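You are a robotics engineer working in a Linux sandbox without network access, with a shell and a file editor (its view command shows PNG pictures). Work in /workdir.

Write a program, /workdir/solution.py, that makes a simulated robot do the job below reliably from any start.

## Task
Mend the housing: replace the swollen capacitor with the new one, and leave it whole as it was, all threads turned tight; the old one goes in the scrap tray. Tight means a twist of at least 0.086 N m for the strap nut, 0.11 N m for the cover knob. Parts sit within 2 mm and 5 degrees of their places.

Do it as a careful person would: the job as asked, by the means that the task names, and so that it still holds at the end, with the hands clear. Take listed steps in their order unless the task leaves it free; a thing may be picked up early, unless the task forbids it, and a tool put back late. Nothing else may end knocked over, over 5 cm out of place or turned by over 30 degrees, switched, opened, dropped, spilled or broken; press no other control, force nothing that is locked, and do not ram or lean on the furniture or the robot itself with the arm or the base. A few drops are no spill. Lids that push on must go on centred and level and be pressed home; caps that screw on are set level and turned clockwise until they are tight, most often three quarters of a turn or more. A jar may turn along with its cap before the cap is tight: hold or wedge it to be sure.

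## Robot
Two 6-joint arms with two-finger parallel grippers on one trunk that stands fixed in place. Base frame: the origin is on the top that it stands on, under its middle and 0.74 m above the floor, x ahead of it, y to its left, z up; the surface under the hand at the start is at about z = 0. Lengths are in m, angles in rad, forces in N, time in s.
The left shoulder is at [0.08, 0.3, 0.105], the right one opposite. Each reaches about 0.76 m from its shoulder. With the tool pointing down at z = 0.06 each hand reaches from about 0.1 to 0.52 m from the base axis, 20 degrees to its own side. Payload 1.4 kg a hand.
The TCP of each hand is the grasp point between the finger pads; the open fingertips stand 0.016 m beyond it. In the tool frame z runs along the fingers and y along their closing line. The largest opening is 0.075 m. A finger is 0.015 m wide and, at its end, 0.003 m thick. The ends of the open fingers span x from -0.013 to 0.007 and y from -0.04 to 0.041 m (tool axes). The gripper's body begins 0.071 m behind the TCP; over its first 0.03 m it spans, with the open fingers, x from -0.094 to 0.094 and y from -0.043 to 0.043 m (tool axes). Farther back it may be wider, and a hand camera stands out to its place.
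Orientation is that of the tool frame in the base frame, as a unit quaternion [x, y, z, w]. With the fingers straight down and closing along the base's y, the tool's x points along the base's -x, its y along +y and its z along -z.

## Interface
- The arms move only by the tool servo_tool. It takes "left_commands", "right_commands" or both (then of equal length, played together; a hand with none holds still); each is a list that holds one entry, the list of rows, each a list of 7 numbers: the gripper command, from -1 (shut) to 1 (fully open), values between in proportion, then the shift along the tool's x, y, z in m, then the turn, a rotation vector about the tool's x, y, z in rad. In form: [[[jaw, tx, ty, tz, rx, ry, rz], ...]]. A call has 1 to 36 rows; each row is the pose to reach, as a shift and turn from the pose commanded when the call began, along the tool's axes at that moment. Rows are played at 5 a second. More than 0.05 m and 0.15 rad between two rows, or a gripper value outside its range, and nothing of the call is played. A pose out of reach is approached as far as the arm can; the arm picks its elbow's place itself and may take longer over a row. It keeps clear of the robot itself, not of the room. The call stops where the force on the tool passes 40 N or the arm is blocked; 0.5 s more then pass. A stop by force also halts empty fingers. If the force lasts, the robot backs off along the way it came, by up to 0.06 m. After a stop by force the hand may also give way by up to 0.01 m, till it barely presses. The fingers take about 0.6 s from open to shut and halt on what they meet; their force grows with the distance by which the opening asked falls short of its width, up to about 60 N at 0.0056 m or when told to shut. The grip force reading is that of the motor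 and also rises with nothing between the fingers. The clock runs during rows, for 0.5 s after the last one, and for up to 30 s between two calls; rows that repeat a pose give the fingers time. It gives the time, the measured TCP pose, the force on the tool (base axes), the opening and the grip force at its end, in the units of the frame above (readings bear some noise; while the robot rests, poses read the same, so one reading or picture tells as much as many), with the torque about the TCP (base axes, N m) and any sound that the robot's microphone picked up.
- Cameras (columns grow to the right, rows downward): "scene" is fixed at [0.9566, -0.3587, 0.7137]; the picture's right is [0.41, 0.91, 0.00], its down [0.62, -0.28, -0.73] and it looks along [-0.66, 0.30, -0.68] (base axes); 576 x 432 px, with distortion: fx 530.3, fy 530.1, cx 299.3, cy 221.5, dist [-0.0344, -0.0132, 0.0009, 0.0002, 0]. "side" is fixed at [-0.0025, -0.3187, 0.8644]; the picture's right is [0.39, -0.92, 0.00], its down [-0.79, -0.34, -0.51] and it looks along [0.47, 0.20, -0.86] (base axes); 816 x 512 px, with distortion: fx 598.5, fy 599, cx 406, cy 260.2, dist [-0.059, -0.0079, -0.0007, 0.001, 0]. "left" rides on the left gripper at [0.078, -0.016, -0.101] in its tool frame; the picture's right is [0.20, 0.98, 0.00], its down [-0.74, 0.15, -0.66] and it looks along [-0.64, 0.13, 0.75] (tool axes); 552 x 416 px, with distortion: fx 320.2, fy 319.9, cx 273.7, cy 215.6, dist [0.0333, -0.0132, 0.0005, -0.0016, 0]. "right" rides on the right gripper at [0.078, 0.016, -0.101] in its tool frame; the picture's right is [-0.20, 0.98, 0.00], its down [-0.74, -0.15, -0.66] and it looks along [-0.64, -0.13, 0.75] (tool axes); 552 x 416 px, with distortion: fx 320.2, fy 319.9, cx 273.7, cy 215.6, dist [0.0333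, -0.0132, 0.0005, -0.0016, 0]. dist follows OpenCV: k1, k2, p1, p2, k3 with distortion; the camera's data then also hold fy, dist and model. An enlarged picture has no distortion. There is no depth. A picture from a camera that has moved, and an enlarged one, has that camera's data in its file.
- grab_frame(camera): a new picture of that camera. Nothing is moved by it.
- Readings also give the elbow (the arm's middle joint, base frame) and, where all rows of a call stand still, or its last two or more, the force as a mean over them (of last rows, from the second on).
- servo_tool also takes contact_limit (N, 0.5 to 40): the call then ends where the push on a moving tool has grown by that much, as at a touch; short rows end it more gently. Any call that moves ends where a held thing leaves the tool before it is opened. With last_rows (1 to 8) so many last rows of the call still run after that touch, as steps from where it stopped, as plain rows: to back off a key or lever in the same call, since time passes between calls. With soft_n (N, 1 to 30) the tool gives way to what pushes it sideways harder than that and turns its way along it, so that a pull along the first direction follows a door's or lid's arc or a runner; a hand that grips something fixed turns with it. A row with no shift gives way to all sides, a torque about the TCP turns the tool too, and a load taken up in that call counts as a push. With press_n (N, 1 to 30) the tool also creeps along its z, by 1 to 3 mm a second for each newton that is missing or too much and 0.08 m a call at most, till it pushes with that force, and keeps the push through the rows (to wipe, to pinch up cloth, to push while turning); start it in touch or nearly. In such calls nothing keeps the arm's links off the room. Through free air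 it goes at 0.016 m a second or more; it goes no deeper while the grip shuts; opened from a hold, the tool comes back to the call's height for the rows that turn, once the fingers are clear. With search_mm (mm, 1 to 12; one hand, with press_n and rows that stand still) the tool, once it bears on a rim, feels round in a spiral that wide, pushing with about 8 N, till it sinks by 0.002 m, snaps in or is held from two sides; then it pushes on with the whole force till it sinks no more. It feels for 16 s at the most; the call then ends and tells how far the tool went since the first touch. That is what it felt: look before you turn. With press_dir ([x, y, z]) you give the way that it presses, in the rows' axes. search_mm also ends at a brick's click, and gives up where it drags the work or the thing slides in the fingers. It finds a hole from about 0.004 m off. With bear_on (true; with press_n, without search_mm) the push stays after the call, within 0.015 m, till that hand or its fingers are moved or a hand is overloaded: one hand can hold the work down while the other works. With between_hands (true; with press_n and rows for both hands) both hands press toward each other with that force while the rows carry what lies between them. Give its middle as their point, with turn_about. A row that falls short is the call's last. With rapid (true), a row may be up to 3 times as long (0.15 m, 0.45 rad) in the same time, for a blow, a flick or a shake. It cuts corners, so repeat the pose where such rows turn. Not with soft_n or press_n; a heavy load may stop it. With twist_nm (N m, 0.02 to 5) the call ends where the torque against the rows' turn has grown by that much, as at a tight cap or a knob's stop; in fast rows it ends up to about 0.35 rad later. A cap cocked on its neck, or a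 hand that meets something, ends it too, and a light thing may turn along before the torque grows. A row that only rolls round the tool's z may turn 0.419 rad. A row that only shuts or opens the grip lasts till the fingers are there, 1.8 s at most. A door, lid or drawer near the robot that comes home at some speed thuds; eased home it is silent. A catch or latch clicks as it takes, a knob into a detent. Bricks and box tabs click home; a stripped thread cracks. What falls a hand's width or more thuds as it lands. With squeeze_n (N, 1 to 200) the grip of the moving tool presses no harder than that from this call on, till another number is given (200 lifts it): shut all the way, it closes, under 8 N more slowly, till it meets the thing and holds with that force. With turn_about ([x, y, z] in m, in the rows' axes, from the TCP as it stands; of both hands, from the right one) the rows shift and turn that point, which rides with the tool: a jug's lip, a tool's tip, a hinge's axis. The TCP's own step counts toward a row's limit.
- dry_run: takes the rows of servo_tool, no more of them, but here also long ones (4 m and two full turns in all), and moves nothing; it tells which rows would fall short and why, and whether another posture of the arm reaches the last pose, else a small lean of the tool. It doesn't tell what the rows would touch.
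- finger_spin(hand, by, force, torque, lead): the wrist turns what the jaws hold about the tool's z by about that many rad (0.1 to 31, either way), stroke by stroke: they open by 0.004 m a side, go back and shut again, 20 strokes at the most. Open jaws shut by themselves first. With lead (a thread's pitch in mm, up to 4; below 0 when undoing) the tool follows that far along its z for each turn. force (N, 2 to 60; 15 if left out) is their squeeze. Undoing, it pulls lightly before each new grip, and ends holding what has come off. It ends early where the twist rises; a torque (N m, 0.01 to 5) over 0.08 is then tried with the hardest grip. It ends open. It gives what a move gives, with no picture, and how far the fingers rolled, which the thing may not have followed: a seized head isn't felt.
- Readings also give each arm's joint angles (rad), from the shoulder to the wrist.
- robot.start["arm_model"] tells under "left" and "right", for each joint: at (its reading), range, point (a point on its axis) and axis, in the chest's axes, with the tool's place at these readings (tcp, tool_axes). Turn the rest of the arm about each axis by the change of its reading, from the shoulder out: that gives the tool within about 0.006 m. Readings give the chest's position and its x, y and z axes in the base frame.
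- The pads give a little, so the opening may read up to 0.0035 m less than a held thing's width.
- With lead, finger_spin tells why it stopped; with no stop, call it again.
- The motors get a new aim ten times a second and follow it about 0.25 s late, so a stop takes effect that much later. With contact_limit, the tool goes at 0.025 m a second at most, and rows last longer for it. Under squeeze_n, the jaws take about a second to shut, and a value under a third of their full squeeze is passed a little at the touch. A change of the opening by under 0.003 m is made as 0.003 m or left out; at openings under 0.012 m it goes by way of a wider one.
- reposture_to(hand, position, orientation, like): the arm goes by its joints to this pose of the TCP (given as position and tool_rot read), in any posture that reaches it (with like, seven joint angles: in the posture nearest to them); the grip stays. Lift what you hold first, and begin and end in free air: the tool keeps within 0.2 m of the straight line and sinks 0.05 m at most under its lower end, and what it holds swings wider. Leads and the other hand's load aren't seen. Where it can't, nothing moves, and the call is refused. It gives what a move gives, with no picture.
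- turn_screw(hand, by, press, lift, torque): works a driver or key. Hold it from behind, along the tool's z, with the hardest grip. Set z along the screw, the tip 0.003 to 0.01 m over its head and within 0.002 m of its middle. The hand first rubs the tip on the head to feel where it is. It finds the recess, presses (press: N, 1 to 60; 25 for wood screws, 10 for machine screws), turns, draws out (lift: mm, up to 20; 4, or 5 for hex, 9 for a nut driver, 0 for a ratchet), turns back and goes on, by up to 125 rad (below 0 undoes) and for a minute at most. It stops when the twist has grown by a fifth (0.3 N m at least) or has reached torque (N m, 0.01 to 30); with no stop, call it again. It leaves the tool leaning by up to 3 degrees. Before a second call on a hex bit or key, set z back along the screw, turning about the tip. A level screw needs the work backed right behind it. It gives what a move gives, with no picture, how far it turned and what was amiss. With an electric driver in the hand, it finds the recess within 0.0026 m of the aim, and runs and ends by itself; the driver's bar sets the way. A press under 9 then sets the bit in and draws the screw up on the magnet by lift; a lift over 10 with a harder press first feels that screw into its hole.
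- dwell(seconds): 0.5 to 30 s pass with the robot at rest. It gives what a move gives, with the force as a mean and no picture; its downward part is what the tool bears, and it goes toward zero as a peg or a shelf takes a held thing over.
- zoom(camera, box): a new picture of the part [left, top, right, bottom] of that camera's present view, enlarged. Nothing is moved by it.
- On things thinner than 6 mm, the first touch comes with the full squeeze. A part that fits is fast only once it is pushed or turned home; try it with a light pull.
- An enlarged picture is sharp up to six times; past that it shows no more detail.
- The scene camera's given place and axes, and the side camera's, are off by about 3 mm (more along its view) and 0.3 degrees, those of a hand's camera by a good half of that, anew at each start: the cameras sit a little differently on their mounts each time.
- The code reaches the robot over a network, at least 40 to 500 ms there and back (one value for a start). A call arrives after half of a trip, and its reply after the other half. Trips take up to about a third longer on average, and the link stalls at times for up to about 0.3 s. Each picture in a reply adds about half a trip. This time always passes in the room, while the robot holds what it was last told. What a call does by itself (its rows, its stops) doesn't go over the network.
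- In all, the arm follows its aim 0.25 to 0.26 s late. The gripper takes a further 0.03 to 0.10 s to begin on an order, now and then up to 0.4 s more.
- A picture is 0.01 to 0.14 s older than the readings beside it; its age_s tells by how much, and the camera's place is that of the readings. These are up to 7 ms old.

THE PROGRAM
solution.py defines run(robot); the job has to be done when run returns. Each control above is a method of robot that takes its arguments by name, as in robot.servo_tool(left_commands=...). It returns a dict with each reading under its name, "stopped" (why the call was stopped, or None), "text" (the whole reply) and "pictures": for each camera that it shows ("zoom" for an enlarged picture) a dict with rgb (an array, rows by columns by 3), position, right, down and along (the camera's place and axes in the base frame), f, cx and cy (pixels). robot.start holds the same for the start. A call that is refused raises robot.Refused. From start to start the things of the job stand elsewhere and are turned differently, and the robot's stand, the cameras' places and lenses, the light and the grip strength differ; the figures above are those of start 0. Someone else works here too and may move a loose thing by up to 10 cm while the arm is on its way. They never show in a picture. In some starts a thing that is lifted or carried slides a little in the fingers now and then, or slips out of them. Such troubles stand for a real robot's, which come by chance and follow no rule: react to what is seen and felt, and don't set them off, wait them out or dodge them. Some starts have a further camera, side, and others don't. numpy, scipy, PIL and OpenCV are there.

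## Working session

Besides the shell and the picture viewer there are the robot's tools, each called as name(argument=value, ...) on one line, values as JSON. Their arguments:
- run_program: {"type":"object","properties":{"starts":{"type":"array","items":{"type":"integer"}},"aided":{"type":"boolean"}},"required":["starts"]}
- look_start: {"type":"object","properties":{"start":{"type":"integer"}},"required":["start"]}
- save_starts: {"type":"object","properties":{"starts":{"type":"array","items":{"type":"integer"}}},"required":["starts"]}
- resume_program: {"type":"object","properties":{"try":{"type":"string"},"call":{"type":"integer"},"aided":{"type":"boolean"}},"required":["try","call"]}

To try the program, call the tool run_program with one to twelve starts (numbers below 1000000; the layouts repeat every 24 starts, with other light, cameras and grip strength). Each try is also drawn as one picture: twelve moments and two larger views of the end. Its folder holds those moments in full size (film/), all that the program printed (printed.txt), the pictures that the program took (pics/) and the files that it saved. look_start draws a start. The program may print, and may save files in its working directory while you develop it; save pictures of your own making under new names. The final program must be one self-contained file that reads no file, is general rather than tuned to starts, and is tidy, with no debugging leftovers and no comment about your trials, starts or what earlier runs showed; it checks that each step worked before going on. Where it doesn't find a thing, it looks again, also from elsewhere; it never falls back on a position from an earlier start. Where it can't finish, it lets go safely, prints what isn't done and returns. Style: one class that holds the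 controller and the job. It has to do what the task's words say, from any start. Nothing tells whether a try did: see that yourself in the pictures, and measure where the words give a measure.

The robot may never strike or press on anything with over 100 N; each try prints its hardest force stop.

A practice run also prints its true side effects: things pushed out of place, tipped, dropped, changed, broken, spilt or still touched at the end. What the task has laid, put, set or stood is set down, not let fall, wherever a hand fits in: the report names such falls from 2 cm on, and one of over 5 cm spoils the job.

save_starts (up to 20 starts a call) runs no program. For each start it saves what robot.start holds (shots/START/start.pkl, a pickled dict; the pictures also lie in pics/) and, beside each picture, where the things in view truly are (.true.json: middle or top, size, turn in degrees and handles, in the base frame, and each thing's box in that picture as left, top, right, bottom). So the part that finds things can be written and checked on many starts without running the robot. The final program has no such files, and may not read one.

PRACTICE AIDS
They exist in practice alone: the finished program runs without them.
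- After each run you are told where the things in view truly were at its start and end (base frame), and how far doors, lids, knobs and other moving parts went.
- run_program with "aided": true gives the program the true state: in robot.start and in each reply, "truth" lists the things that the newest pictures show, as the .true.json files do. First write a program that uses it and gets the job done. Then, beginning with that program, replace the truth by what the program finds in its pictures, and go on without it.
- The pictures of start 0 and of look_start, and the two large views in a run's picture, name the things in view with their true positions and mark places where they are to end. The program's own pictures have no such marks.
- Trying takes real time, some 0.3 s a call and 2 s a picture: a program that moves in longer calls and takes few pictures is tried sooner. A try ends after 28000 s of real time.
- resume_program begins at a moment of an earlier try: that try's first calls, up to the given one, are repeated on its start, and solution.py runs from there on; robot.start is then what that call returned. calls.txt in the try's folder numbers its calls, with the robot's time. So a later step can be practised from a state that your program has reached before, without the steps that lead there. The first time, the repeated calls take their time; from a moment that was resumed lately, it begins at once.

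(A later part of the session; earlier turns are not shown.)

run_program(starts=[265,266,267,268,269,270,271,272,273,274,275,276])

```text
start 265: the program ran to its end; ended at 1380 s after 697 calls; force stops 0; side effects: none; picture: runs/080_start265/film.png
truly, at the start (base frame, m): brown switch housing middle [0.389, 0.142, 0.049], turned 165.0 degrees; housing cover middle [0.389, 0.142, 0.052], turned 165.0 degrees; new capacitor middle [0.177, 0.089, 0.021], turned 120.0 degrees; cover knob middle [0.389, 0.142, 0.097], turned 165.0 degrees; scrap top [0.641, 0.111, 0.004], turned 171.0 degrees; switch housing leaflet middle [0.493, -0.099, 0.133], turned 179.0 degrees; scrap tray middle [0.641, 0.111, 0.015], turned 171.0 degrees; spares board middle [0.187, 0.046, 0.01], turned -158.0 degrees
truly, at the end (base frame, m): brown switch housing middle [0.389, 0.143, 0.049], turned 165.0 degrees; capacitor strap middle [0.396, 0.172, 0.062], turned 165.0 degrees; housing cover middle [0.389, 0.142, 0.052], turned 166.0 degrees; new capacitor middle [0.397, 0.172, 0.037], turned -14.0 degrees; cover knob middle [0.389, 0.143, 0.097], turned -149.0 degrees; swollen capacitor middle [0.619, 0.117, 0.014], turned -108.0 degrees; scrap top [0.641, 0.111, 0.004], turned 171.0 degrees; switch housing leaflet middle [0.493, -0.099, 0.133], turned 179.0 degrees; spares board middle [0.187, 0.046, 0.01], turned -158.0 degrees; scrap tray middle [0.641, 0.111, 0.015], turned 171.0 degrees
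The capacitor is replaced and the housing is closed and tight.

start 266: the program ran to its end; ended at 1350 s after 713 calls; force stops 0; side effects: none; picture: runs/080_start266/film.png
truly, at the start (base frame, m): brown switch housing middle [0.352, -0.219, 0.049], turned 27.0 degrees; housing cover middle [0.352, -0.219, 0.052], turned 27.0 degrees; new capacitor middle [0.666, -0.16, 0.017], turned -8.0 degrees; cover knob middle [0.352, -0.219, 0.097], turned 27.0 degrees; scrap top [0.151, -0.096, 0.004], turned -16.0 degrees; switch housing leaflet middle [0.492, 0.151, 0.133], turned 2.0 degrees; scrap tray middle [0.151, -0.096, 0.015], turned -16.0 degrees; spares board middle [0.71, -0.092, 0.01], turned -7.0 degrees
truly, at the end (base frame, m): brown switch housing middle [0.351, -0.219, 0.049], turned 25.0 degrees; housing cover middle [0.351, -0.218, 0.052], turned 34.0 degrees; new capacitor middle [0.364, -0.246, 0.037], turned 25.0 degrees; cover knob middle [0.351, -0.219, 0.097], turned -46.0 degrees; swollen capacitor middle [0.149, -0.097, 0.023], turned -21.0 degrees; scrap top [0.151, -0.096, 0.004], turned -16.0 degrees; switch housing leaflet middle [0.492, 0.151, 0.133], turned 2.0 degrees; scrap tray middle [0.151, -0.096, 0.015], turned -16.0 degrees
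Trying again: the cover slipped out of the fingers.
Trying again: the cover has dropped back onto its seat.
Trying again: the cover slipped out of the fingers.
The capacitor is replaced and the housing is closed and tight.

start 267: the program ran to its end; ended at 1179 s after 703 calls; force stops 0; side effects: none; picture: runs/080_start267/film.png
truly, at the start (base frame, m): brown switch housing middle [0.427, 0.221, 0.049], turned -173.0 degrees; housing cover middle [0.427, 0.221, 0.052], turned -173.0 degrees; new capacitor middle [0.121, 0.164, 0.016], turned -79.0 degrees; cover knob middle [0.427, 0.221, 0.097], turned -173.0 degrees; scrap top [0.644, 0.054, 0.004], turned 174.0 degrees; switch housing leaflet middle [0.412, -0.138, 0.133], turned 177.0 degrees; spares board middle [0.156, 0.074, 0.01], turned 170.0 degrees; scrap tray middle [0.644, 0.054, 0.015], turned 174.0 degrees
truly, at the end (base frame, m): brown switch housing middle [0.427, 0.221, 0.049], turned -173.0 degrees; housing cover middle [0.426, 0.221, 0.052], turned -171.0 degrees; new capacitor middle [0.423, 0.252, 0.037], turned -173.0 degrees; cover knob middle [0.427, 0.221, 0.097], turned 152.0 degrees; swollen capacitor middle [0.646, 0.054, 0.014], turned -112.0 degrees; scrap top [0.644, 0.054, 0.004], turned 174.0 degrees; switch housing leaflet middle [0.412, -0.138, 0.133], turned 177.0 degrees; spares board middle [0.156, 0.074, 0.01], turned 170.0 degrees; scrap tray middle [0.644, 0.054, 0.015], turned 174.0 degrees
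The capacitor is replaced and the housing is closed and tight.

start 268: the program ran to its end; ended at 1161 s after 681 calls; force stops 0; side effects: none; picture: runs/080_start268/film.png
truly, at the start (base frame, m): brown switch housing middle [0.337, 0.157, 0.049], turned -173.0 degrees; housing cover middle [0.337, 0.157, 0.052], turned -173.0 degrees; new capacitor middle [0.192, 0.096, 0.021], turned -38.0 degrees; cover knob middle [0.337, 0.157, 0.097], turned -173.0 degrees; scrap top [0.648, 0.101, 0.004], turned -180.0 degrees; switch housing leaflet middle [0.464, -0.147, 0.133], turned 168.0 degrees; spares board middle [0.147, 0.115, 0.01], turned -168.0 degrees; scrap tray middle [0.648, 0.101, 0.015], turned -180.0 degrees
truly, at the end (base frame, m): brown switch housing middle [0.337, 0.157, 0.049], turned -172.0 degrees; housing cover middle [0.337, 0.157, 0.052], turned -173.0 degrees; new capacitor middle [0.333, 0.187, 0.037], turned -172.0 degrees; cover knob middle [0.337, 0.157, 0.097], turned -11.0 degrees; swollen capacitor middle [0.617, 0.107, 0.014], turned -92.0 degrees; scrap top [0.648, 0.101, 0.004], turned -180.0 degrees; switch housing leaflet middle [0.464, -0.147, 0.133], turned 168.0 degrees; spares board middle [0.147, 0.115, 0.01], turned -168.0 degrees; scrap tray middle [0.648, 0.101, 0.015], turned -180.0 degrees
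The capacitor is replaced and the housing is closed and tight.

start 269: the program ran to its end; ended at 1147 s after 670 calls; force stops 0; side effects: none; picture: runs/080_start269/film.png
truly, at the start (base frame, m): brown switch housing middle [0.4, 0.244, 0.049], turned -154.0 degrees; housing cover middle [0.4, 0.244, 0.052], turned -154.0 degrees; new capacitor middle [0.129, 0.097, 0.021], turned -90.0 degrees; cover knob middle [0.4, 0.244, 0.097], turned -154.0 degrees; scrap top [0.69, 0.108, 0.004], turned 164.0 degrees; switch housing leaflet middle [0.509, -0.142, 0.133], turned -174.0 degrees; spares board middle [0.145, 0.061, 0.01], turned -164.0 degrees; scrap tray middle [0.69, 0.108, 0.015], turned 164.0 degrees
truly, at the end (base frame, m): brown switch housing middle [0.399, 0.245, 0.049], turned -154.0 degrees; housing cover middle [0.399, 0.245, 0.052], turned -155.0 degrees; new capacitor middle [0.386, 0.273, 0.037], turned -154.0 degrees; cover knob middle [0.399, 0.245, 0.097], turned -62.0 degrees; swollen capacitor middle [0.687, 0.11, 0.014], turned -107.0 degrees; scrap top [0.691, 0.108, 0.004], turned 164.0 degrees; switch housing leaflet middle [0.509, -0.142, 0.133], turned -174.0 degrees; spares board middle [0.145, 0.061, 0.01], turned -164.0 degrees
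The capacitor is replaced and the housing is closed and tight.

start 270: the program ran to its end; ended at 1342 s after 748 calls; force stops 0; side effects: none; picture: runs/080_start270/film.png
truly, at the start (base frame, m): brown switch housing middle [0.379, -0.174, 0.049], turned 37.0 degrees; housing cover middle [0.379, -0.174, 0.052], turned 37.0 degrees; new capacitor middle [0.732, -0.055, 0.023], turned 148.0 degrees; cover knob middle [0.379, -0.174, 0.097], turned 37.0 degrees; scrap top [0.143, -0.122, 0.004], turned -20.0 degrees; switch housing leaflet middle [0.373, 0.124, 0.133], turned 9.0 degrees; scrap tray middle [0.143, -0.122, 0.015], turned -20.0 degrees; spares board middle [0.706, -0.083, 0.01], turned 22.0 degrees
truly, at the end (base frame, m): brown switch housing middle [0.379, -0.175, 0.049], turned 37.0 degrees; housing cover middle [0.379, -0.175, 0.052], turned 44.0 degrees; new capacitor middle [0.398, -0.199, 0.037], turned -143.0 degrees; cover knob middle [0.379, -0.175, 0.097], turned -179.0 degrees; swollen capacitor middle [0.14, -0.124, 0.023], turned -22.0 degrees; scrap top [0.143, -0.122, 0.004], turned -20.0 degrees; switch housing leaflet middle [0.373, 0.124, 0.133], turned 9.0 degrees; scrap tray middle [0.143, -0.122, 0.015], turned -20.0 degrees; spares board middle [0.673, -0.095, 0.01], turned 23.0 degrees
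Trying again: the nut 1 is not where it was.
The capacitor is replaced and the housing is closed and tight.

start 271: the program ran to its end; ended at 1242 s after 750 calls; force stops 0; side effects: none; picture: runs/080_start271/film.png
truly, at the start (base frame, m): brown switch housing middle [0.4, -0.245, 0.049], turned 16.0 degrees; housing cover middle [0.4, -0.245, 0.052], turned 16.0 degrees; new capacitor middle [0.653, 0.001, 0.015], turned 68.0 degrees; cover knob middle [0.4, -0.245, 0.097], turned 16.0 degrees; scrap top [0.19, -0.117, 0.004], turned -13.0 degrees; switch housing leaflet middle [0.341, 0.111, 0.133], turned 4.0 degrees; scrap tray middle [0.19, -0.117, 0.015], turned -13.0 degrees; spares board middle [0.67, -0.089, 0.01], turned -16.0 degrees
truly, at the end (base frame, m): brown switch housing middle [0.401, -0.245, 0.049], turned 17.0 degrees; capacitor strap middle [0.409, -0.276, 0.062], turned 16.0 degrees; housing cover middle [0.401, -0.246, 0.052], turned 18.0 degrees; new capacitor middle [0.41, -0.275, 0.037], turned 16.0 degrees; strap nut middle [0.38, -0.284, 0.064], turned 100.0 degrees; strap nut middle [0.439, -0.266, 0.064], turned 20.0 degrees; cover knob middle [0.401, -0.245, 0.097], turned 127.0 degrees; swollen capacitor middle [0.188, -0.118, 0.023], turned -33.0 degrees; scrap top [0.19, -0.117, 0.004], turned -13.0 degrees; switch housing leaflet middle [0.341, 0.111, 0.133], turned 4.0 degrees; scrap tray middle [0.19, -0.117, 0.015], turned -13.0 degrees; spares board middle [0.67, -0.089, 0.01], turned -16.0 degrees
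Trying again: the strap does not go onto its seat.
The capacitor is replaced and the housing is closed and tight.

start 272: the program ran to its end; ended at 1068 s after 598 calls; force stops 0; side effects: none; picture: runs/080_start272/film.png
truly, at the start (base frame, m): brown switch housing middle [0.205, 0.049, 0.049], turned 166.0 degrees; housing cover middle [0.205, 0.049, 0.052], turned 166.0 degrees; new capacitor middle [-0.107, 0.168, 0.023], turned 86.0 degrees; cover knob middle [0.205, 0.049, 0.097], turned 166.0 degrees; scrap top [0.261, -0.209, 0.004], turned 122.0 degrees; scrap tray middle [0.261, -0.209, 0.015], turned 122.0 degrees; motor cover board middle [0.134, -0.304, -0.198], turned 135.0 degrees
truly, at the end (base frame, m): brown switch housing middle [0.205, 0.049, 0.049], turned 166.0 degrees; capacitor strap middle [0.213, 0.08, 0.062], turned 166.0 degrees; housing cover middle [0.206, 0.049, 0.052], turned 167.0 degrees; new capacitor middle [0.213, 0.079, 0.037], turned 166.0 degrees; strap nut middle [0.243, 0.072, 0.064], turned 79.0 degrees; strap nut middle [0.183, 0.087, 0.064], turned -92.0 degrees; cover knob middle [0.205, 0.049, 0.097], turned -45.0 degrees; swollen capacitor middle [0.252, -0.192, 0.014], turned -156.0 degrees; scrap top [0.261, -0.209, 0.004], turned 122.0 degrees; scrap tray middle [0.261, -0.209, 0.015], turned 122.0 degrees; spares board middle [-0.139, 0.166, 0.01], turned 110.0 degrees; switch housing leaflet middle [-0.185, -0.096, 0.133], turned 140.0 degrees
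The capacitor is replaced and the housing is closed and tight.

start 273: the program ran to its end; ended at 1159 s after 640 calls; force stops 0; side effects: none; picture: runs/080_start273/film.png
truly, at the start (base frame, m): brown switch housing middle [0.336, 0.225, 0.049], turned 160.0 degrees; housing cover middle [0.336, 0.225, 0.052], turned 160.0 degrees; new capacitor middle [0.139, 0.101, 0.021], turned 104.0 degrees; cover knob middle [0.336, 0.225, 0.097], turned 160.0 degrees; scrap top [0.649, 0.079, 0.004], turned 167.0 degrees; switch housing leaflet middle [0.488, -0.138, 0.133], turned 174.0 degrees; scrap tray middle [0.649, 0.079, 0.015], turned 167.0 degrees; spares board middle [0.143, 0.064, 0.01], turned -165.0 degrees
truly, at the end (base frame, m): brown switch housing middle [0.336, 0.225, 0.049], turned 161.0 degrees; capacitor strap middle [0.347, 0.255, 0.062], turned 160.0 degrees; housing cover middle [0.336, 0.225, 0.052], turned 154.0 degrees; new capacitor middle [0.346, 0.254, 0.037], turned -20.0 degrees; strap nut middle [0.375, 0.244, 0.064], turned -145.0 degrees; strap nut middle [0.317, 0.265, 0.064], turned 161.0 degrees; cover knob middle [0.336, 0.225, 0.097], turned -63.0 degrees; swollen capacitor middle [0.661, 0.077, 0.014], turned -110.0 degrees; scrap top [0.649, 0.079, 0.004], turned 167.0 degrees; switch housing leaflet middle [0.488, -0.138, 0.133], turned 174.0 degrees; spares board middle [0.143, 0.064, 0.01], turned -165.0 degrees; scrap tray middle [0.649, 0.079, 0.015], turned 167.0 degrees
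Trying again: the strap is not where it was.
Trying again: the cover slipped out of the fingers.
The capacitor is replaced and the housing is closed and tight.

start 274: the program ran to its end; ended at 1410 s after 766 calls; force stops 0; side effects: none; picture: runs/080_start274/film.png
truly, at the start (base frame, m): brown switch housing middle [0.39, 0.241, 0.049], turned 148.0 degrees; housing cover middle [0.39, 0.241, 0.052], turned 148.0 degrees; new capacitor middle [0.058, 0.106, 0.016], turned 142.0 degrees; cover knob middle [0.39, 0.241, 0.097], turned 148.0 degrees; scrap top [0.637, 0.119, 0.004], turned 158.0 degrees; switch housing leaflet middle [0.465, -0.137, 0.133], turned -173.0 degrees; scrap tray middle [0.637, 0.119, 0.015], turned 158.0 degrees; spares board middle [0.136, 0.074, 0.01], turned -176.0 degrees
truly, at the end (base frame, m): brown switch housing middle [0.388, 0.242, 0.049], turned 150.0 degrees; capacitor strap middle [0.403, 0.268, 0.062], turned 149.0 degrees; housing cover middle [0.388, 0.241, 0.052], turned 148.0 degrees; new capacitor middle [0.404, 0.268, 0.037], turned -31.0 degrees; cover knob middle [0.388, 0.242, 0.097], turned -117.0 degrees; swollen capacitor middle [0.623, 0.128, 0.014], turned -108.0 degrees; scrap top [0.637, 0.119, 0.004], turned 158.0 degrees; switch housing leaflet middle [0.465, -0.137, 0.133], turned -173.0 degrees; spares board middle [0.136, 0.074, 0.01], turned -176.0 degrees; scrap tray middle [0.637, 0.119, 0.015], turned 158.0 degrees
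The capacitor is replaced and the housing is closed and tight.

start 275: the program ran to its end; ended at 1481 s after 701 calls; force stops 0; side effects: none; picture: runs/080_start275/film.png
truly, at the start (base frame, m): brown switch housing middle [0.22, -0.014, 0.049], turned -82.0 degrees; housing cover middle [0.22, -0.014, 0.052], turned -82.0 degrees; new capacitor middle [0.278, -0.196, 0.021], turned 25.0 degrees; cover knob middle [0.22, -0.014, 0.097], turned -82.0 degrees; scrap top [0.248, 0.389, 0.004], turned -89.0 degrees; scrap tray middle [0.248, 0.389, 0.015], turned -89.0 degrees; spares board middle [0.232, -0.196, 0.01], turned -93.0 degrees; switch housing leaflet middle [0.445, 0.042, 0.133], turned -85.0 degrees; teal t-shirt middle [0.26, -0.621, 0.002], its own corners (two of the hem, then the upper outer ends) [[0.078, -0.881, 0.002], [0.442, -0.881, 0.003], [0.534, -0.494, 0.003], [-0.014, -0.494, 0.003]], the middle of its top edge [0.26, -0.397, 0.002], 100% lying open
truly, at the end (base frame, m): brown switch housing middle [0.219, -0.014, 0.049], turned -82.0 degrees; capacitor strap middle [0.188, -0.019, 0.062], turned -82.0 degrees; housing cover middle [0.219, -0.014, 0.052], turned -82.0 degrees; new capacitor middle [0.189, -0.019, 0.037], turned -82.0 degrees; strap nut middle [0.184, 0.012, 0.064], turned 54.0 degrees; strap nut middle [0.193, -0.049, 0.064], turned 65.0 degrees; cover knob middle [0.219, -0.014, 0.097], turned -25.0 degrees; swollen capacitor middle [0.248, 0.387, 0.023], turned -66.0 degrees; scrap top [0.248, 0.389, 0.004], turned -89.0 degrees; switch housing leaflet middle [0.445, 0.042, 0.133], turned -85.0 degrees; spares board middle [0.232, -0.196, 0.01], turned -93.0 degrees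; scrap tray middle [0.248, 0.389, 0.015], turned -89.0 degrees; teal t-shirt middle [0.26, -0.621, 0.002], its own corners (two of the hem, then the upper outer ends) [[0.078, -0.881, 0.002], [0.442, -0.881, 0.003], [0.534, -0.494, 0.003], [-0.014, -0.494, 0.003]], the middle of its top edge [0.26, -0.397, 0.002], 100% lying open
Trying again: the strap is not where it was.
The capacitor is replaced and the housing is closed and tight.

start 276: the program ran to its end; ended at 1179 s after 594 calls; force stops 0; side effects: none; picture: runs/080_start276/film.png
truly, at the start (base frame, m): brown switch housing middle [0.197, 0.032, 0.049], turned -123.0 degrees; housing cover middle [0.197, 0.032, 0.052], turned -123.0 degrees; new capacitor middle [0.267, -0.219, 0.021], turned 130.0 degrees; cover knob middle [0.197, 0.032, 0.097], turned -123.0 degrees; scrap top [0.241, 0.364, 0.004], turned -79.0 degrees; scrap tray middle [0.241, 0.364, 0.015], turned -79.0 degrees; switch housing leaflet middle [0.438, 0.112, 0.133], turned -92.0 degrees; spares board middle [0.227, -0.203, 0.01], turned -105.0 degrees; teal t-shirt middle [0.26, -0.621, 0.002], its own corners (two of the hem, then the upper outer ends) [[0.078, -0.881, 0.002], [0.442, -0.881, 0.003], [0.534, -0.494, 0.003], [-0.014, -0.494, 0.003]], the middle of its top edge [0.26, -0.397, 0.002], 100% lying open
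truly, at the end (base frame, m): brown switch housing middle [0.197, 0.032, 0.049], turned -123.0 degrees; capacitor strap middle [0.17, 0.05, 0.062], turned -123.0 degrees; housing cover middle [0.197, 0.033, 0.052], turned -124.0 degrees; new capacitor middle [0.171, 0.049, 0.037], turned 57.0 degrees; strap nut middle [0.188, 0.075, 0.064], turned -118.0 degrees; cover knob middle [0.197, 0.032, 0.097], turned -83.0 degrees; swollen capacitor middle [0.24, 0.363, 0.023], turned -42.0 degrees; scrap top [0.241, 0.364, 0.004], turned -79.0 degrees; switch housing leaflet middle [0.438, 0.112, 0.133], turned -92.0 degrees; spares board middle [0.227, -0.203, 0.01], turned -105.0 degrees; scrap tray middle [0.241, 0.364, 0.015], turned -79.0 degrees; teal t-shirt middle [0.26, -0.621, 0.002], its own corners (two of the hem, then the upper outer ends) [[0.078, -0.881, 0.002], [0.442, -0.881, 0.003], [0.534, -0.494, 0.003], [-0.014, -0.494, 0.003]], the middle of its top edge [0.26, -0.397, 0.002], 100% lying open
Trying again: the cover is not where it was.
The capacitor is replaced and the housing is closed and tight.
```

```bash
cd /workdir; grep -n "def tighten" -A40 src/h_skills.py; sed -n '/def steps/,$p' src/h_skills.py
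```

```text
451:    def tighten(self, thing):
452-        """Turn a nut or the knob down until a twist stops the hand, and then on until it is felt to be tight."""
453-        kind = thing.kind
454-        lean, first, last = self.turning_range(thing)
455-        grip, hard, stopped = tip_at(kind.hold * EZ, 0, lean), 0, None
456-        for count in range(int(3 * kind.rest / kind.pitch * 2 * np.pi / (last - first))):
457-            self.regrip(thing, grip, last, count % 4 == 1)
458-            squeeze = 40 if hard < 5 else 60
459-            if stopped:
460-                if self.resists(thing, grip, last, squeeze):
461-                    return self.set_jaw(kind.opening)
462-                stopped = None
463-            else:
464-                drop = min(thing.raised, kind.pitch * (last - first) / (2 * np.pi))
465-                loose = thing.raised - drop > 0.8 * kind.pitch
466-                options = dict(squeeze_n=kind.squeeze) if loose else dict(squeeze_n=squeeze, step=0.135, twist_nm=0.7 * kind.twist)
467-                stopped = self.stroke(thing, grip, last, first, -drop, jaw=-1.0, bound=True, **options) or hard > 6
468-                if self.gap() < 0.7 * kind.width:
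469-                    self.missed(thing, kind.width)
470-            thing.raised = max(0.0, thing.raised - kind.pitch * (last - self.hand_yaw()) / (2 * np.pi))
471-            hard += not thing.raised
472-        raise Unfinished(f"the {thing.name} does not get tight")
473-
474-    def put_on(self, thing):
475-        """Fit a part, and take it off again for another try if it is seen not to sit right."""
476-        if thing.holder != "housing":
477-            self.fetch(thing)
478-            (self.start_thread if thing.kind.pitch else self.fit)(thing)
479-        if thing.kind.pitch:
480-            self.tighten(thing)
481-        self.rise(HOVER)
482-        height, tilt = self.sight_seated(thing)
483-        if height > 2.5 * MM or tilt > 5 * DEG:
484-            thing.raised = min(max(height, 0.0), thing.kind.rest)
485-            self.take_off(thing)
486-            raise Mishap(f"the {thing.name} did not sit right")
487-        self.reserved.pop(thing.name, None)
488-
489-    # -------------------------------------------------------------- the whole job
490-
491-    def lookouts(self):
    def steps(self):
        names = list(PARTS)[:5]
        return ([("find the things", self.take_stock), ("choose an arm", self.choose_arm), ("measure the housing", self.study_housing),
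                 ("find the new capacitor", self.find_spare, "new capacitor"), ("stand the new capacitor ready", self.prepare)]
                + [(f"take the {name} off", self.take_off, name) for name in names]
                + [("put the old capacitor in the tray", self.scrap, "old capacitor")]
                + [(f"fit the {name}", self.put_on, name) for name in ["new capacitor"] + names[::-1]] + [("clear the hands", self.withdraw)])

    def give_up(self):
        """Leave what is held, and take the hand away."""
        for step in [self.recoil, self.park] * 3 + [self.withdraw]:
            with suppress(Unfinished, Mishap, self.robot.Refused):
                if self.held or step != self.park:
                    step()

    def mend(self):
        steps = self.steps()
        for index, (_, step, *names) in enumerate(steps):
            try:
                self.attempt(step, *(self.things[name] for name in names))
            except (Unfinished, self.robot.Refused) as reason:
                self.give_up()
                print(f"Stopped: {reason}. Not done: {'; '.join(words for words, *_ in steps[index:])}.")
                return
        print("The capacitor is replaced and the housing is closed and tight.")


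def run(robot):
    Job(robot).mend()
```

View /workdir/runs/080_start266/film.png

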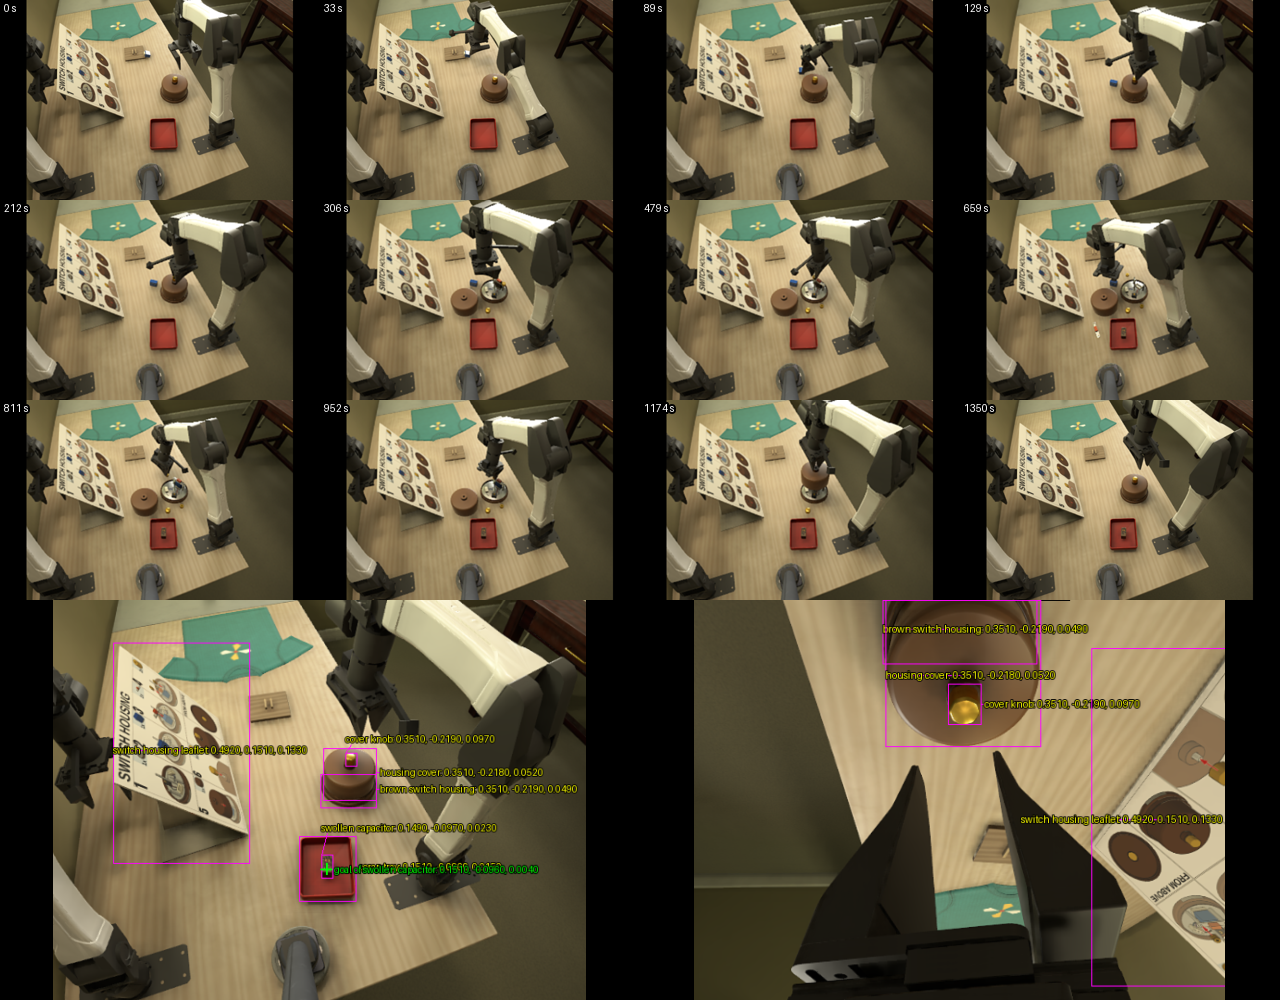

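run_program(starts=[277,278,279,280,281,282,283,284,285,286,287,288])

```text
start 277: the program ran to its end; ended at 1119 s after 603 calls; force stops 0; side effects: none; picture: runs/081_start277/film.png
truly, at the start (base frame, m): brown switch housing middle [0.308, 0.154, 0.049], turned -159.0 degrees; housing cover middle [0.308, 0.154, 0.052], turned -159.0 degrees; new capacitor middle [0.195, 0.159, 0.016], turned -117.0 degrees; cover knob middle [0.308, 0.154, 0.097], turned -159.0 degrees; scrap top [0.693, 0.075, 0.004], turned 180.0 degrees; switch housing leaflet middle [0.392, -0.115, 0.133], turned 174.0 degrees; spares board middle [0.121, 0.087, 0.01], turned 178.0 degrees; scrap tray middle [0.693, 0.075, 0.015], turned 180.0 degrees
truly, at the end (base frame, m): brown switch housing middle [0.307, 0.154, 0.049], turned -159.0 degrees; housing cover middle [0.307, 0.153, 0.052], turned -157.0 degrees; cover knob middle [0.307, 0.154, 0.097], turned -14.0 degrees; swollen capacitor middle [0.698, 0.073, 0.014], turned -109.0 degrees; scrap top [0.693, 0.075, 0.004], turned 180.0 degrees; switch housing leaflet middle [0.392, -0.115, 0.133], turned 174.0 degrees; spares board middle [0.121, 0.087, 0.01], turned 178.0 degrees
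The capacitor is replaced and the housing is closed and tight.

start 278: the program ran to its end; ended at 1152 s after 610 calls; force stops 0; side effects: none; picture: runs/081_start278/film.png
truly, at the start (base frame, m): brown switch housing middle [0.375, 0.12, 0.049], turned -108.0 degrees; housing cover middle [0.375, 0.12, 0.052], turned -108.0 degrees; new capacitor middle [0.113, -0.002, 0.014], turned -173.0 degrees; cover knob middle [0.375, 0.12, 0.097], turned -108.0 degrees; scrap top [0.663, 0.097, 0.004], turned -159.0 degrees; switch housing leaflet middle [0.508, -0.113, 0.133], turned 178.0 degrees; scrap tray middle [0.663, 0.097, 0.015], turned -159.0 degrees; spares board middle [0.131, 0.077, 0.01], turned -175.0 degrees
truly, at the end (base frame, m): brown switch housing middle [0.374, 0.12, 0.049], turned -109.0 degrees; housing cover middle [0.374, 0.12, 0.052], turned -99.0 degrees; new capacitor middle [0.344, 0.13, 0.037], turned 71.0 degrees; cover knob middle [0.374, 0.12, 0.097], turned -22.0 degrees; swollen capacitor middle [0.651, 0.095, 0.014], turned -105.0 degrees; scrap top [0.663, 0.097, 0.004], turned -159.0 degrees; switch housing leaflet middle [0.508, -0.113, 0.133], turned 178.0 degrees; spares board middle [0.131, 0.077, 0.01], turned -175.0 degrees; scrap tray middle [0.663, 0.097, 0.015], turned -159.0 degrees
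The capacitor is replaced and the housing is closed and tight.

start 279: the program ran to its end; ended at 1301 s after 754 calls; force stops 1, the hardest at 40 N; side effects: none; picture: runs/081_start279/film.png
truly, at the start (base frame, m): brown switch housing middle [0.354, 0.233, 0.049], turned 163.0 degrees; housing cover middle [0.354, 0.233, 0.052], turned 163.0 degrees; new capacitor middle [0.186, 0.133, 0.021], turned -84.0 degrees; cover knob middle [0.354, 0.233, 0.097], turned 163.0 degrees; scrap top [0.648, 0.092, 0.004], turned 169.0 degrees; switch housing leaflet middle [0.386, -0.114, 0.133], turned -179.0 degrees; scrap tray middle [0.648, 0.092, 0.015], turned 169.0 degrees; spares board middle [0.14, 0.086, 0.01], turned -180.0 degrees
truly, at the end (base frame, m): brown switch housing middle [0.353, 0.234, 0.049], turned 164.0 degrees; housing cover middle [0.353, 0.234, 0.052], turned 150.0 degrees; new capacitor middle [0.362, 0.263, 0.037], turned 164.0 degrees; strap nut middle [0.392, 0.255, 0.064], turned 114.0 degrees; cover knob middle [0.353, 0.234, 0.097], turned -54.0 degrees; swollen capacitor middle [0.642, 0.096, 0.014], turned -80.0 degrees; scrap top [0.648, 0.092, 0.004], turned 169.0 degrees; switch housing leaflet middle [0.386, -0.114, 0.133], turned -179.0 degrees; spares board middle [0.14, 0.086, 0.01], turned -180.0 degrees; scrap tray middle [0.648, 0.092, 0.015], turned 169.0 degrees
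Trying again: the strap slipped out of the fingers.
Trying again: the new capacitor does not go onto its seat.
Trying again: the cover is not where it was.
The capacitor is replaced and the housing is closed and tight.

start 280: the program ran to its end; ended at 1276 s after 671 calls; force stops 0; side effects: none; picture: runs/081_start280/film.png
truly, at the start (base frame, m): brown switch housing middle [0.376, -0.137, 0.049], turned -17.0 degrees; housing cover middle [0.376, -0.137, 0.052], turned -17.0 degrees; new capacitor middle [0.67, -0.077, 0.021], turned 40.0 degrees; cover knob middle [0.376, -0.137, 0.097], turned -17.0 degrees; scrap top [0.13, -0.075, 0.004], turned -9.0 degrees; switch housing leaflet middle [0.406, 0.135, 0.133], turned 8.0 degrees; scrap tray middle [0.13, -0.075, 0.015], turned -9.0 degrees; spares board middle [0.692, -0.102, 0.01], turned 36.0 degrees
truly, at the end (base frame, m): brown switch housing middle [0.376, -0.137, 0.049], turned -17.0 degrees; capacitor strap middle [0.366, -0.167, 0.062], turned -18.0 degrees; housing cover middle [0.375, -0.137, 0.052], turned -18.0 degrees; new capacitor middle [0.366, -0.167, 0.037], turned -18.0 degrees; strap nut middle [0.337, -0.158, 0.064], turned 41.0 degrees; strap nut middle [0.396, -0.176, 0.064], turned 130.0 degrees; cover knob middle [0.376, -0.137, 0.097], turned 7.0 degrees; swollen capacitor middle [0.127, -0.074, 0.023], turned -16.0 degrees; scrap top [0.13, -0.075, 0.004], turned -9.0 degrees; switch housing leaflet middle [0.406, 0.135, 0.133], turned 8.0 degrees; scrap tray middle [0.13, -0.075, 0.015], turned -9.0 degrees
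Trying again: the nut 1 does not go onto its seat.
The capacitor is replaced and the housing is closed and tight.

start 281: the program ran to its end; ended at 1098 s after 623 calls; force stops 0; side effects: none; picture: runs/081_start281/film.png
truly, at the start (base frame, m): brown switch housing middle [0.378, -0.184, 0.049], turned 69.0 degrees; housing cover middle [0.378, -0.184, 0.052], turned 69.0 degrees; new capacitor middle [0.696, -0.151, 0.013], turned -2.0 degrees; cover knob middle [0.378, -0.184, 0.097], turned 69.0 degrees; scrap top [0.145, -0.111, 0.004], turned 4.0 degrees; switch housing leaflet middle [0.461, 0.14, 0.133], turned -11.0 degrees; scrap tray middle [0.145, -0.111, 0.015], turned 4.0 degrees; spares board middle [0.705, -0.075, 0.01], turned 0.0 degrees
truly, at the end (base frame, m): brown switch housing middle [0.378, -0.184, 0.049], turned 69.0 degrees; housing cover middle [0.378, -0.183, 0.052], turned 70.0 degrees; new capacitor middle [0.407, -0.194, 0.037], turned 69.0 degrees; cover knob middle [0.378, -0.184, 0.097], turned 129.0 degrees; swollen capacitor middle [0.144, -0.112, 0.023], turned 159.0 degrees; scrap top [0.145, -0.111, 0.004], turned 4.0 degrees; switch housing leaflet middle [0.461, 0.14, 0.133], turned -11.0 degrees; scrap tray middle [0.145, -0.111, 0.015], turned 4.0 degrees
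The capacitor is replaced and the housing is closed and tight.

start 282: the program ran to its end; ended at 1148 s after 619 calls; force stops 0; side effects: none; picture: runs/081_start282/film.png
truly, at the start (base frame, m): brown switch housing middle [0.365, -0.094, 0.049], turned -37.0 degrees; housing cover middle [0.365, -0.094, 0.052], turned -37.0 degrees; new capacitor middle [0.678, -0.113, 0.021], turned -176.0 degrees; cover knob middle [0.365, -0.094, 0.097], turned -37.0 degrees; scrap top [0.154, -0.111, 0.004], turned -13.0 degrees; switch housing leaflet middle [0.45, 0.132, 0.133], turned -4.0 degrees; spares board middle [0.616, -0.086, 0.01], turned 19.0 degrees; scrap tray middle [0.154, -0.111, 0.015], turned -13.0 degrees
truly, at the end (base frame, m): brown switch housing middle [0.365, -0.094, 0.049], turned -37.0 degrees; housing cover middle [0.364, -0.095, 0.052], turned -34.0 degrees; new capacitor middle [0.346, -0.119, 0.037], turned 143.0 degrees; cover knob middle [0.365, -0.094, 0.097], turned 112.0 degrees; swollen capacitor middle [0.151, -0.114, 0.023], turned -25.0 degrees; scrap top [0.154, -0.111, 0.004], turned -13.0 degrees; switch housing leaflet middle [0.45, 0.132, 0.133], turned -4.0 degrees; scrap tray middle [0.154, -0.111, 0.015], turned -13.0 degrees; spares board middle [0.616, -0.086, 0.01], turned 19.0 degrees
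The capacitor is replaced and the housing is closed and tight.

start 283: the program ran to its end; ended at 1283 s after 722 calls; force stops 0; side effects: none; picture: runs/081_start283/film.png
truly, at the start (base frame, m): brown switch housing middle [0.405, -0.245, 0.049], turned 20.0 degrees; housing cover middle [0.405, -0.245, 0.052], turned 20.0 degrees; new capacitor middle [0.712, -0.16, 0.014], turned -166.0 degrees; cover knob middle [0.405, -0.245, 0.097], turned 20.0 degrees; scrap top [0.209, -0.091, 0.004], turned -27.0 degrees; switch housing leaflet middle [0.467, 0.148, 0.133], turned 13.0 degrees; scrap tray middle [0.209, -0.091, 0.015], turned -27.0 degrees; spares board middle [0.657, -0.094, 0.01], turned 16.0 degrees
truly, at the end (base frame, m): brown switch housing middle [0.405, -0.246, 0.049], turned 19.0 degrees; housing cover middle [0.404, -0.246, 0.052], turned 20.0 degrees; new capacitor middle [0.416, -0.275, 0.037], turned -161.0 degrees; cover knob middle [0.405, -0.246, 0.097], turned -129.0 degrees; swollen capacitor middle [0.205, -0.094, 0.023], turned -33.0 degrees; scrap top [0.209, -0.091, 0.004], turned -27.0 degrees; switch housing leaflet middle [0.467, 0.148, 0.133], turned 13.0 degrees; scrap tray middle [0.209, -0.091, 0.015], turned -27.0 degrees; spares board middle [0.657, -0.094, 0.01], turned 16.0 degrees
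The capacitor is replaced and the housing is closed and tight.

start 284: the program ran to its end; ended at 1268 s after 675 calls; force stops 0; side effects: none; picture: runs/081_start284/film.png
truly, at the start (base frame, m): brown switch housing middle [0.217, 0.06, 0.049], turned 150.0 degrees; housing cover middle [0.217, 0.06, 0.052], turned 150.0 degrees; new capacitor middle [-0.133, 0.098, 0.021], turned -120.0 degrees; cover knob middle [0.217, 0.06, 0.097], turned 150.0 degrees; scrap top [0.237, -0.227, 0.004], turned 152.0 degrees; scrap tray middle [0.237, -0.227, 0.015], turned 152.0 degrees; rotor ring middle [0.216, -0.386, -0.19], turned 135.0 degrees; motor cover board middle [0.134, -0.304, -0.198], turned 135.0 degrees
truly, at the end (base frame, m): brown switch housing middle [0.217, 0.061, 0.049], turned 150.0 degrees; capacitor strap middle [0.233, 0.088, 0.062], turned 150.0 degrees; housing cover middle [0.217, 0.062, 0.052], turned 147.0 degrees; new capacitor middle [0.233, 0.088, 0.037], turned -30.0 degrees; strap nut middle [0.259, 0.072, 0.064], turned -83.0 degrees; strap nut middle [0.206, 0.103, 0.064], turned -144.0 degrees; cover knob middle [0.217, 0.061, 0.097], turned -106.0 degrees; swollen capacitor middle [0.216, -0.209, 0.014], turned -162.0 degrees; scrap top [0.237, -0.227, 0.004], turned 152.0 degrees; spares board middle [-0.106, 0.134, 0.01], turned 120.0 degrees; scrap tray middle [0.237, -0.227, 0.015], turned 152.0 degrees; switch housing leaflet middle [-0.179, -0.063, 0.133], turned 135.0 degrees
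Trying again: the new capacitor is not where it was.
The capacitor is replaced and the housing is closed and tight.

start 285: the program ran to its end; ended at 1148 s after 591 calls; force stops 0; side effects: none; picture: runs/081_start285/film.png
truly, at the start (base frame, m): brown switch housing middle [0.404, -0.184, 0.049], turned 3.0 degrees; housing cover middle [0.404, -0.184, 0.052], turned 3.0 degrees; new capacitor middle [0.709, -0.144, 0.01], turned -88.0 degrees; cover knob middle [0.404, -0.184, 0.097], turned 3.0 degrees; scrap top [0.194, -0.117, 0.004], turned -16.0 degrees; switch housing leaflet middle [0.442, 0.129, 0.133], turned 9.0 degrees; scrap tray middle [0.194, -0.117, 0.015], turned -16.0 degrees; spares board middle [0.611, -0.107, 0.01], turned 11.0 degrees
truly, at the end (base frame, m): brown switch housing middle [0.404, -0.184, 0.049], turned 3.0 degrees; housing cover middle [0.404, -0.185, 0.052], turned -3.0 degrees; new capacitor middle [0.406, -0.215, 0.037], turned 3.0 degrees; cover knob middle [0.404, -0.184, 0.097], turned 106.0 degrees; swollen capacitor middle [0.188, -0.124, 0.023], turned -35.0 degrees; scrap top [0.194, -0.117, 0.004], turned -16.0 degrees; switch housing leaflet middle [0.442, 0.129, 0.133], turned 9.0 degrees; scrap tray middle [0.194, -0.117, 0.015], turned -16.0 degrees; spares board middle [0.611, -0.107, 0.01], turned 10.0 degrees
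The capacitor is replaced and the housing is closed and tight.

start 286: the program ran to its end; ended at 1157 s after 642 calls; force stops 0; side effects: none; picture: runs/081_start286/film.png
truly, at the start (base frame, m): brown switch housing middle [0.381, 0.227, 0.049], turned 176.0 degrees; housing cover middle [0.381, 0.227, 0.052], turned 176.0 degrees; new capacitor middle [0.149, 0.129, 0.021], turned 12.0 degrees; cover knob middle [0.381, 0.227, 0.097], turned 176.0 degrees; scrap top [0.619, 0.069, 0.004], turned 153.0 degrees; switch housing leaflet middle [0.466, -0.153, 0.133], turned -177.0 degrees; scrap tray middle [0.619, 0.069, 0.015], turned 153.0 degrees; spares board middle [0.162, 0.084, 0.01], turned -170.0 degrees
truly, at the end (base frame, m): brown switch housing middle [0.381, 0.227, 0.049], turned 175.0 degrees; capacitor strap middle [0.383, 0.258, 0.062], turned 175.0 degrees; housing cover middle [0.381, 0.227, 0.052], turned 175.0 degrees; new capacitor middle [0.384, 0.258, 0.037], turned 175.0 degrees; cover knob middle [0.381, 0.227, 0.097], turned -64.0 degrees; swollen capacitor middle [0.601, 0.079, 0.014], turned -112.0 degrees; scrap top [0.619, 0.069, 0.004], turned 153.0 degrees; switch housing leaflet middle [0.466, -0.153, 0.133], turned -177.0 degrees; spares board middle [0.162, 0.084, 0.01], turned -170.0 degrees; scrap tray middle [0.619, 0.069, 0.015], turned 153.0 degrees
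The capacitor is replaced and the housing is closed and tight.

start 287: the program ran to its end; ended at 1111 s after 608 calls; force stops 0; side effects: none; picture: runs/081_start287/film.png
truly, at the start (base frame, m): brown switch housing middle [0.347, -0.234, 0.049], turned -7.0 degrees; housing cover middle [0.347, -0.234, 0.052], turned -7.0 degrees; new capacitor middle [0.709, -0.121, 0.023], turned 47.0 degrees; cover knob middle [0.347, -0.234, 0.097], turned -7.0 degrees; scrap top [0.18, -0.122, 0.004], turned -5.0 degrees; switch housing leaflet middle [0.334, 0.139, 0.133], turned 8.0 degrees; scrap tray middle [0.18, -0.122, 0.015], turned -5.0 degrees; spares board middle [0.676, -0.11, 0.01], turned 26.0 degrees
truly, at the end (base frame, m): brown switch housing middle [0.346, -0.235, 0.049], turned -8.0 degrees; housing cover middle [0.346, -0.235, 0.052], turned -10.0 degrees; new capacitor middle [0.342, -0.266, 0.037], turned -8.0 degrees; cover knob middle [0.346, -0.235, 0.097], turned 130.0 degrees; swollen capacitor middle [0.175, -0.126, 0.023], turned -32.0 degrees; scrap top [0.18, -0.122, 0.004], turned -5.0 degrees; switch housing leaflet middle [0.334, 0.139, 0.133], turned 8.0 degrees; scrap tray middle [0.18, -0.122, 0.015], turned -5.0 degrees
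The capacitor is replaced and the housing is closed and tight.

start 288: the program ran to its end; ended at 1121 s after 647 calls; force stops 0; side effects: none; picture: runs/081_start288/film.png
truly, at the start (base frame, m): brown switch housing middle [0.392, -0.092, 0.049], turned -34.0 degrees; housing cover middle [0.392, -0.092, 0.052], turned -34.0 degrees; new capacitor middle [0.641, -0.089, 0.021], turned -41.0 degrees; cover knob middle [0.392, -0.092, 0.097], turned -34.0 degrees; scrap top [0.198, -0.075, 0.004], turned 10.0 degrees; switch housing leaflet middle [0.487, 0.143, 0.133], turned -5.0 degrees; scrap tray middle [0.198, -0.075, 0.015], turned 10.0 degrees; spares board middle [0.686, -0.095, 0.01], turned 22.0 degrees
truly, at the end (base frame, m): brown switch housing middle [0.391, -0.093, 0.049], turned -34.0 degrees; housing cover middle [0.39, -0.093, 0.052], turned -35.0 degrees; new capacitor middle [0.373, -0.118, 0.037], turned -35.0 degrees; cover knob middle [0.391, -0.093, 0.097], turned 131.0 degrees; swollen capacitor middle [0.194, -0.078, 0.023], turned -30.0 degrees; scrap top [0.198, -0.075, 0.004], turned 10.0 degrees; switch housing leaflet middle [0.487, 0.143, 0.133], turned -5.0 degrees; scrap tray middle [0.198, -0.075, 0.015], turned 10.0 degrees
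Trying again: the cover is not where it was.
The capacitor is replaced and the housing is closed and tight.
```

```bash
cd /workdir; ls runs/081_start277 runs/081_start277/film; ls runs/081_start277/pics | wc -l; ls runs/081_start277/pics | tail -5; grep -n -i "stop" runs/081_start279/calls.txt | head; head -5 runs/081_start279/calls.txt
```

```text
runs/081_start277:
calls.txt
film
film.png
pics
printed.txt
solution.py

runs/081_start277/film:
00_0s.png
01_30s.png
02_76s.png
03_118s.png
04_172s.png
05_241s.png
06_379s.png
07_531s.png
08_702s.png
09_823s.png
10_968s.png
11_1119s.png
192
646_zoom.png
656_zoom.json
656_zoom.png
657_zoom.json
657_zoom.png
1 0.1 s grab_frame
2 0.4 s grab_frame
3 10.4 s servo_tool
4 12.4 s servo_tool
5 12.5 s zoom
```

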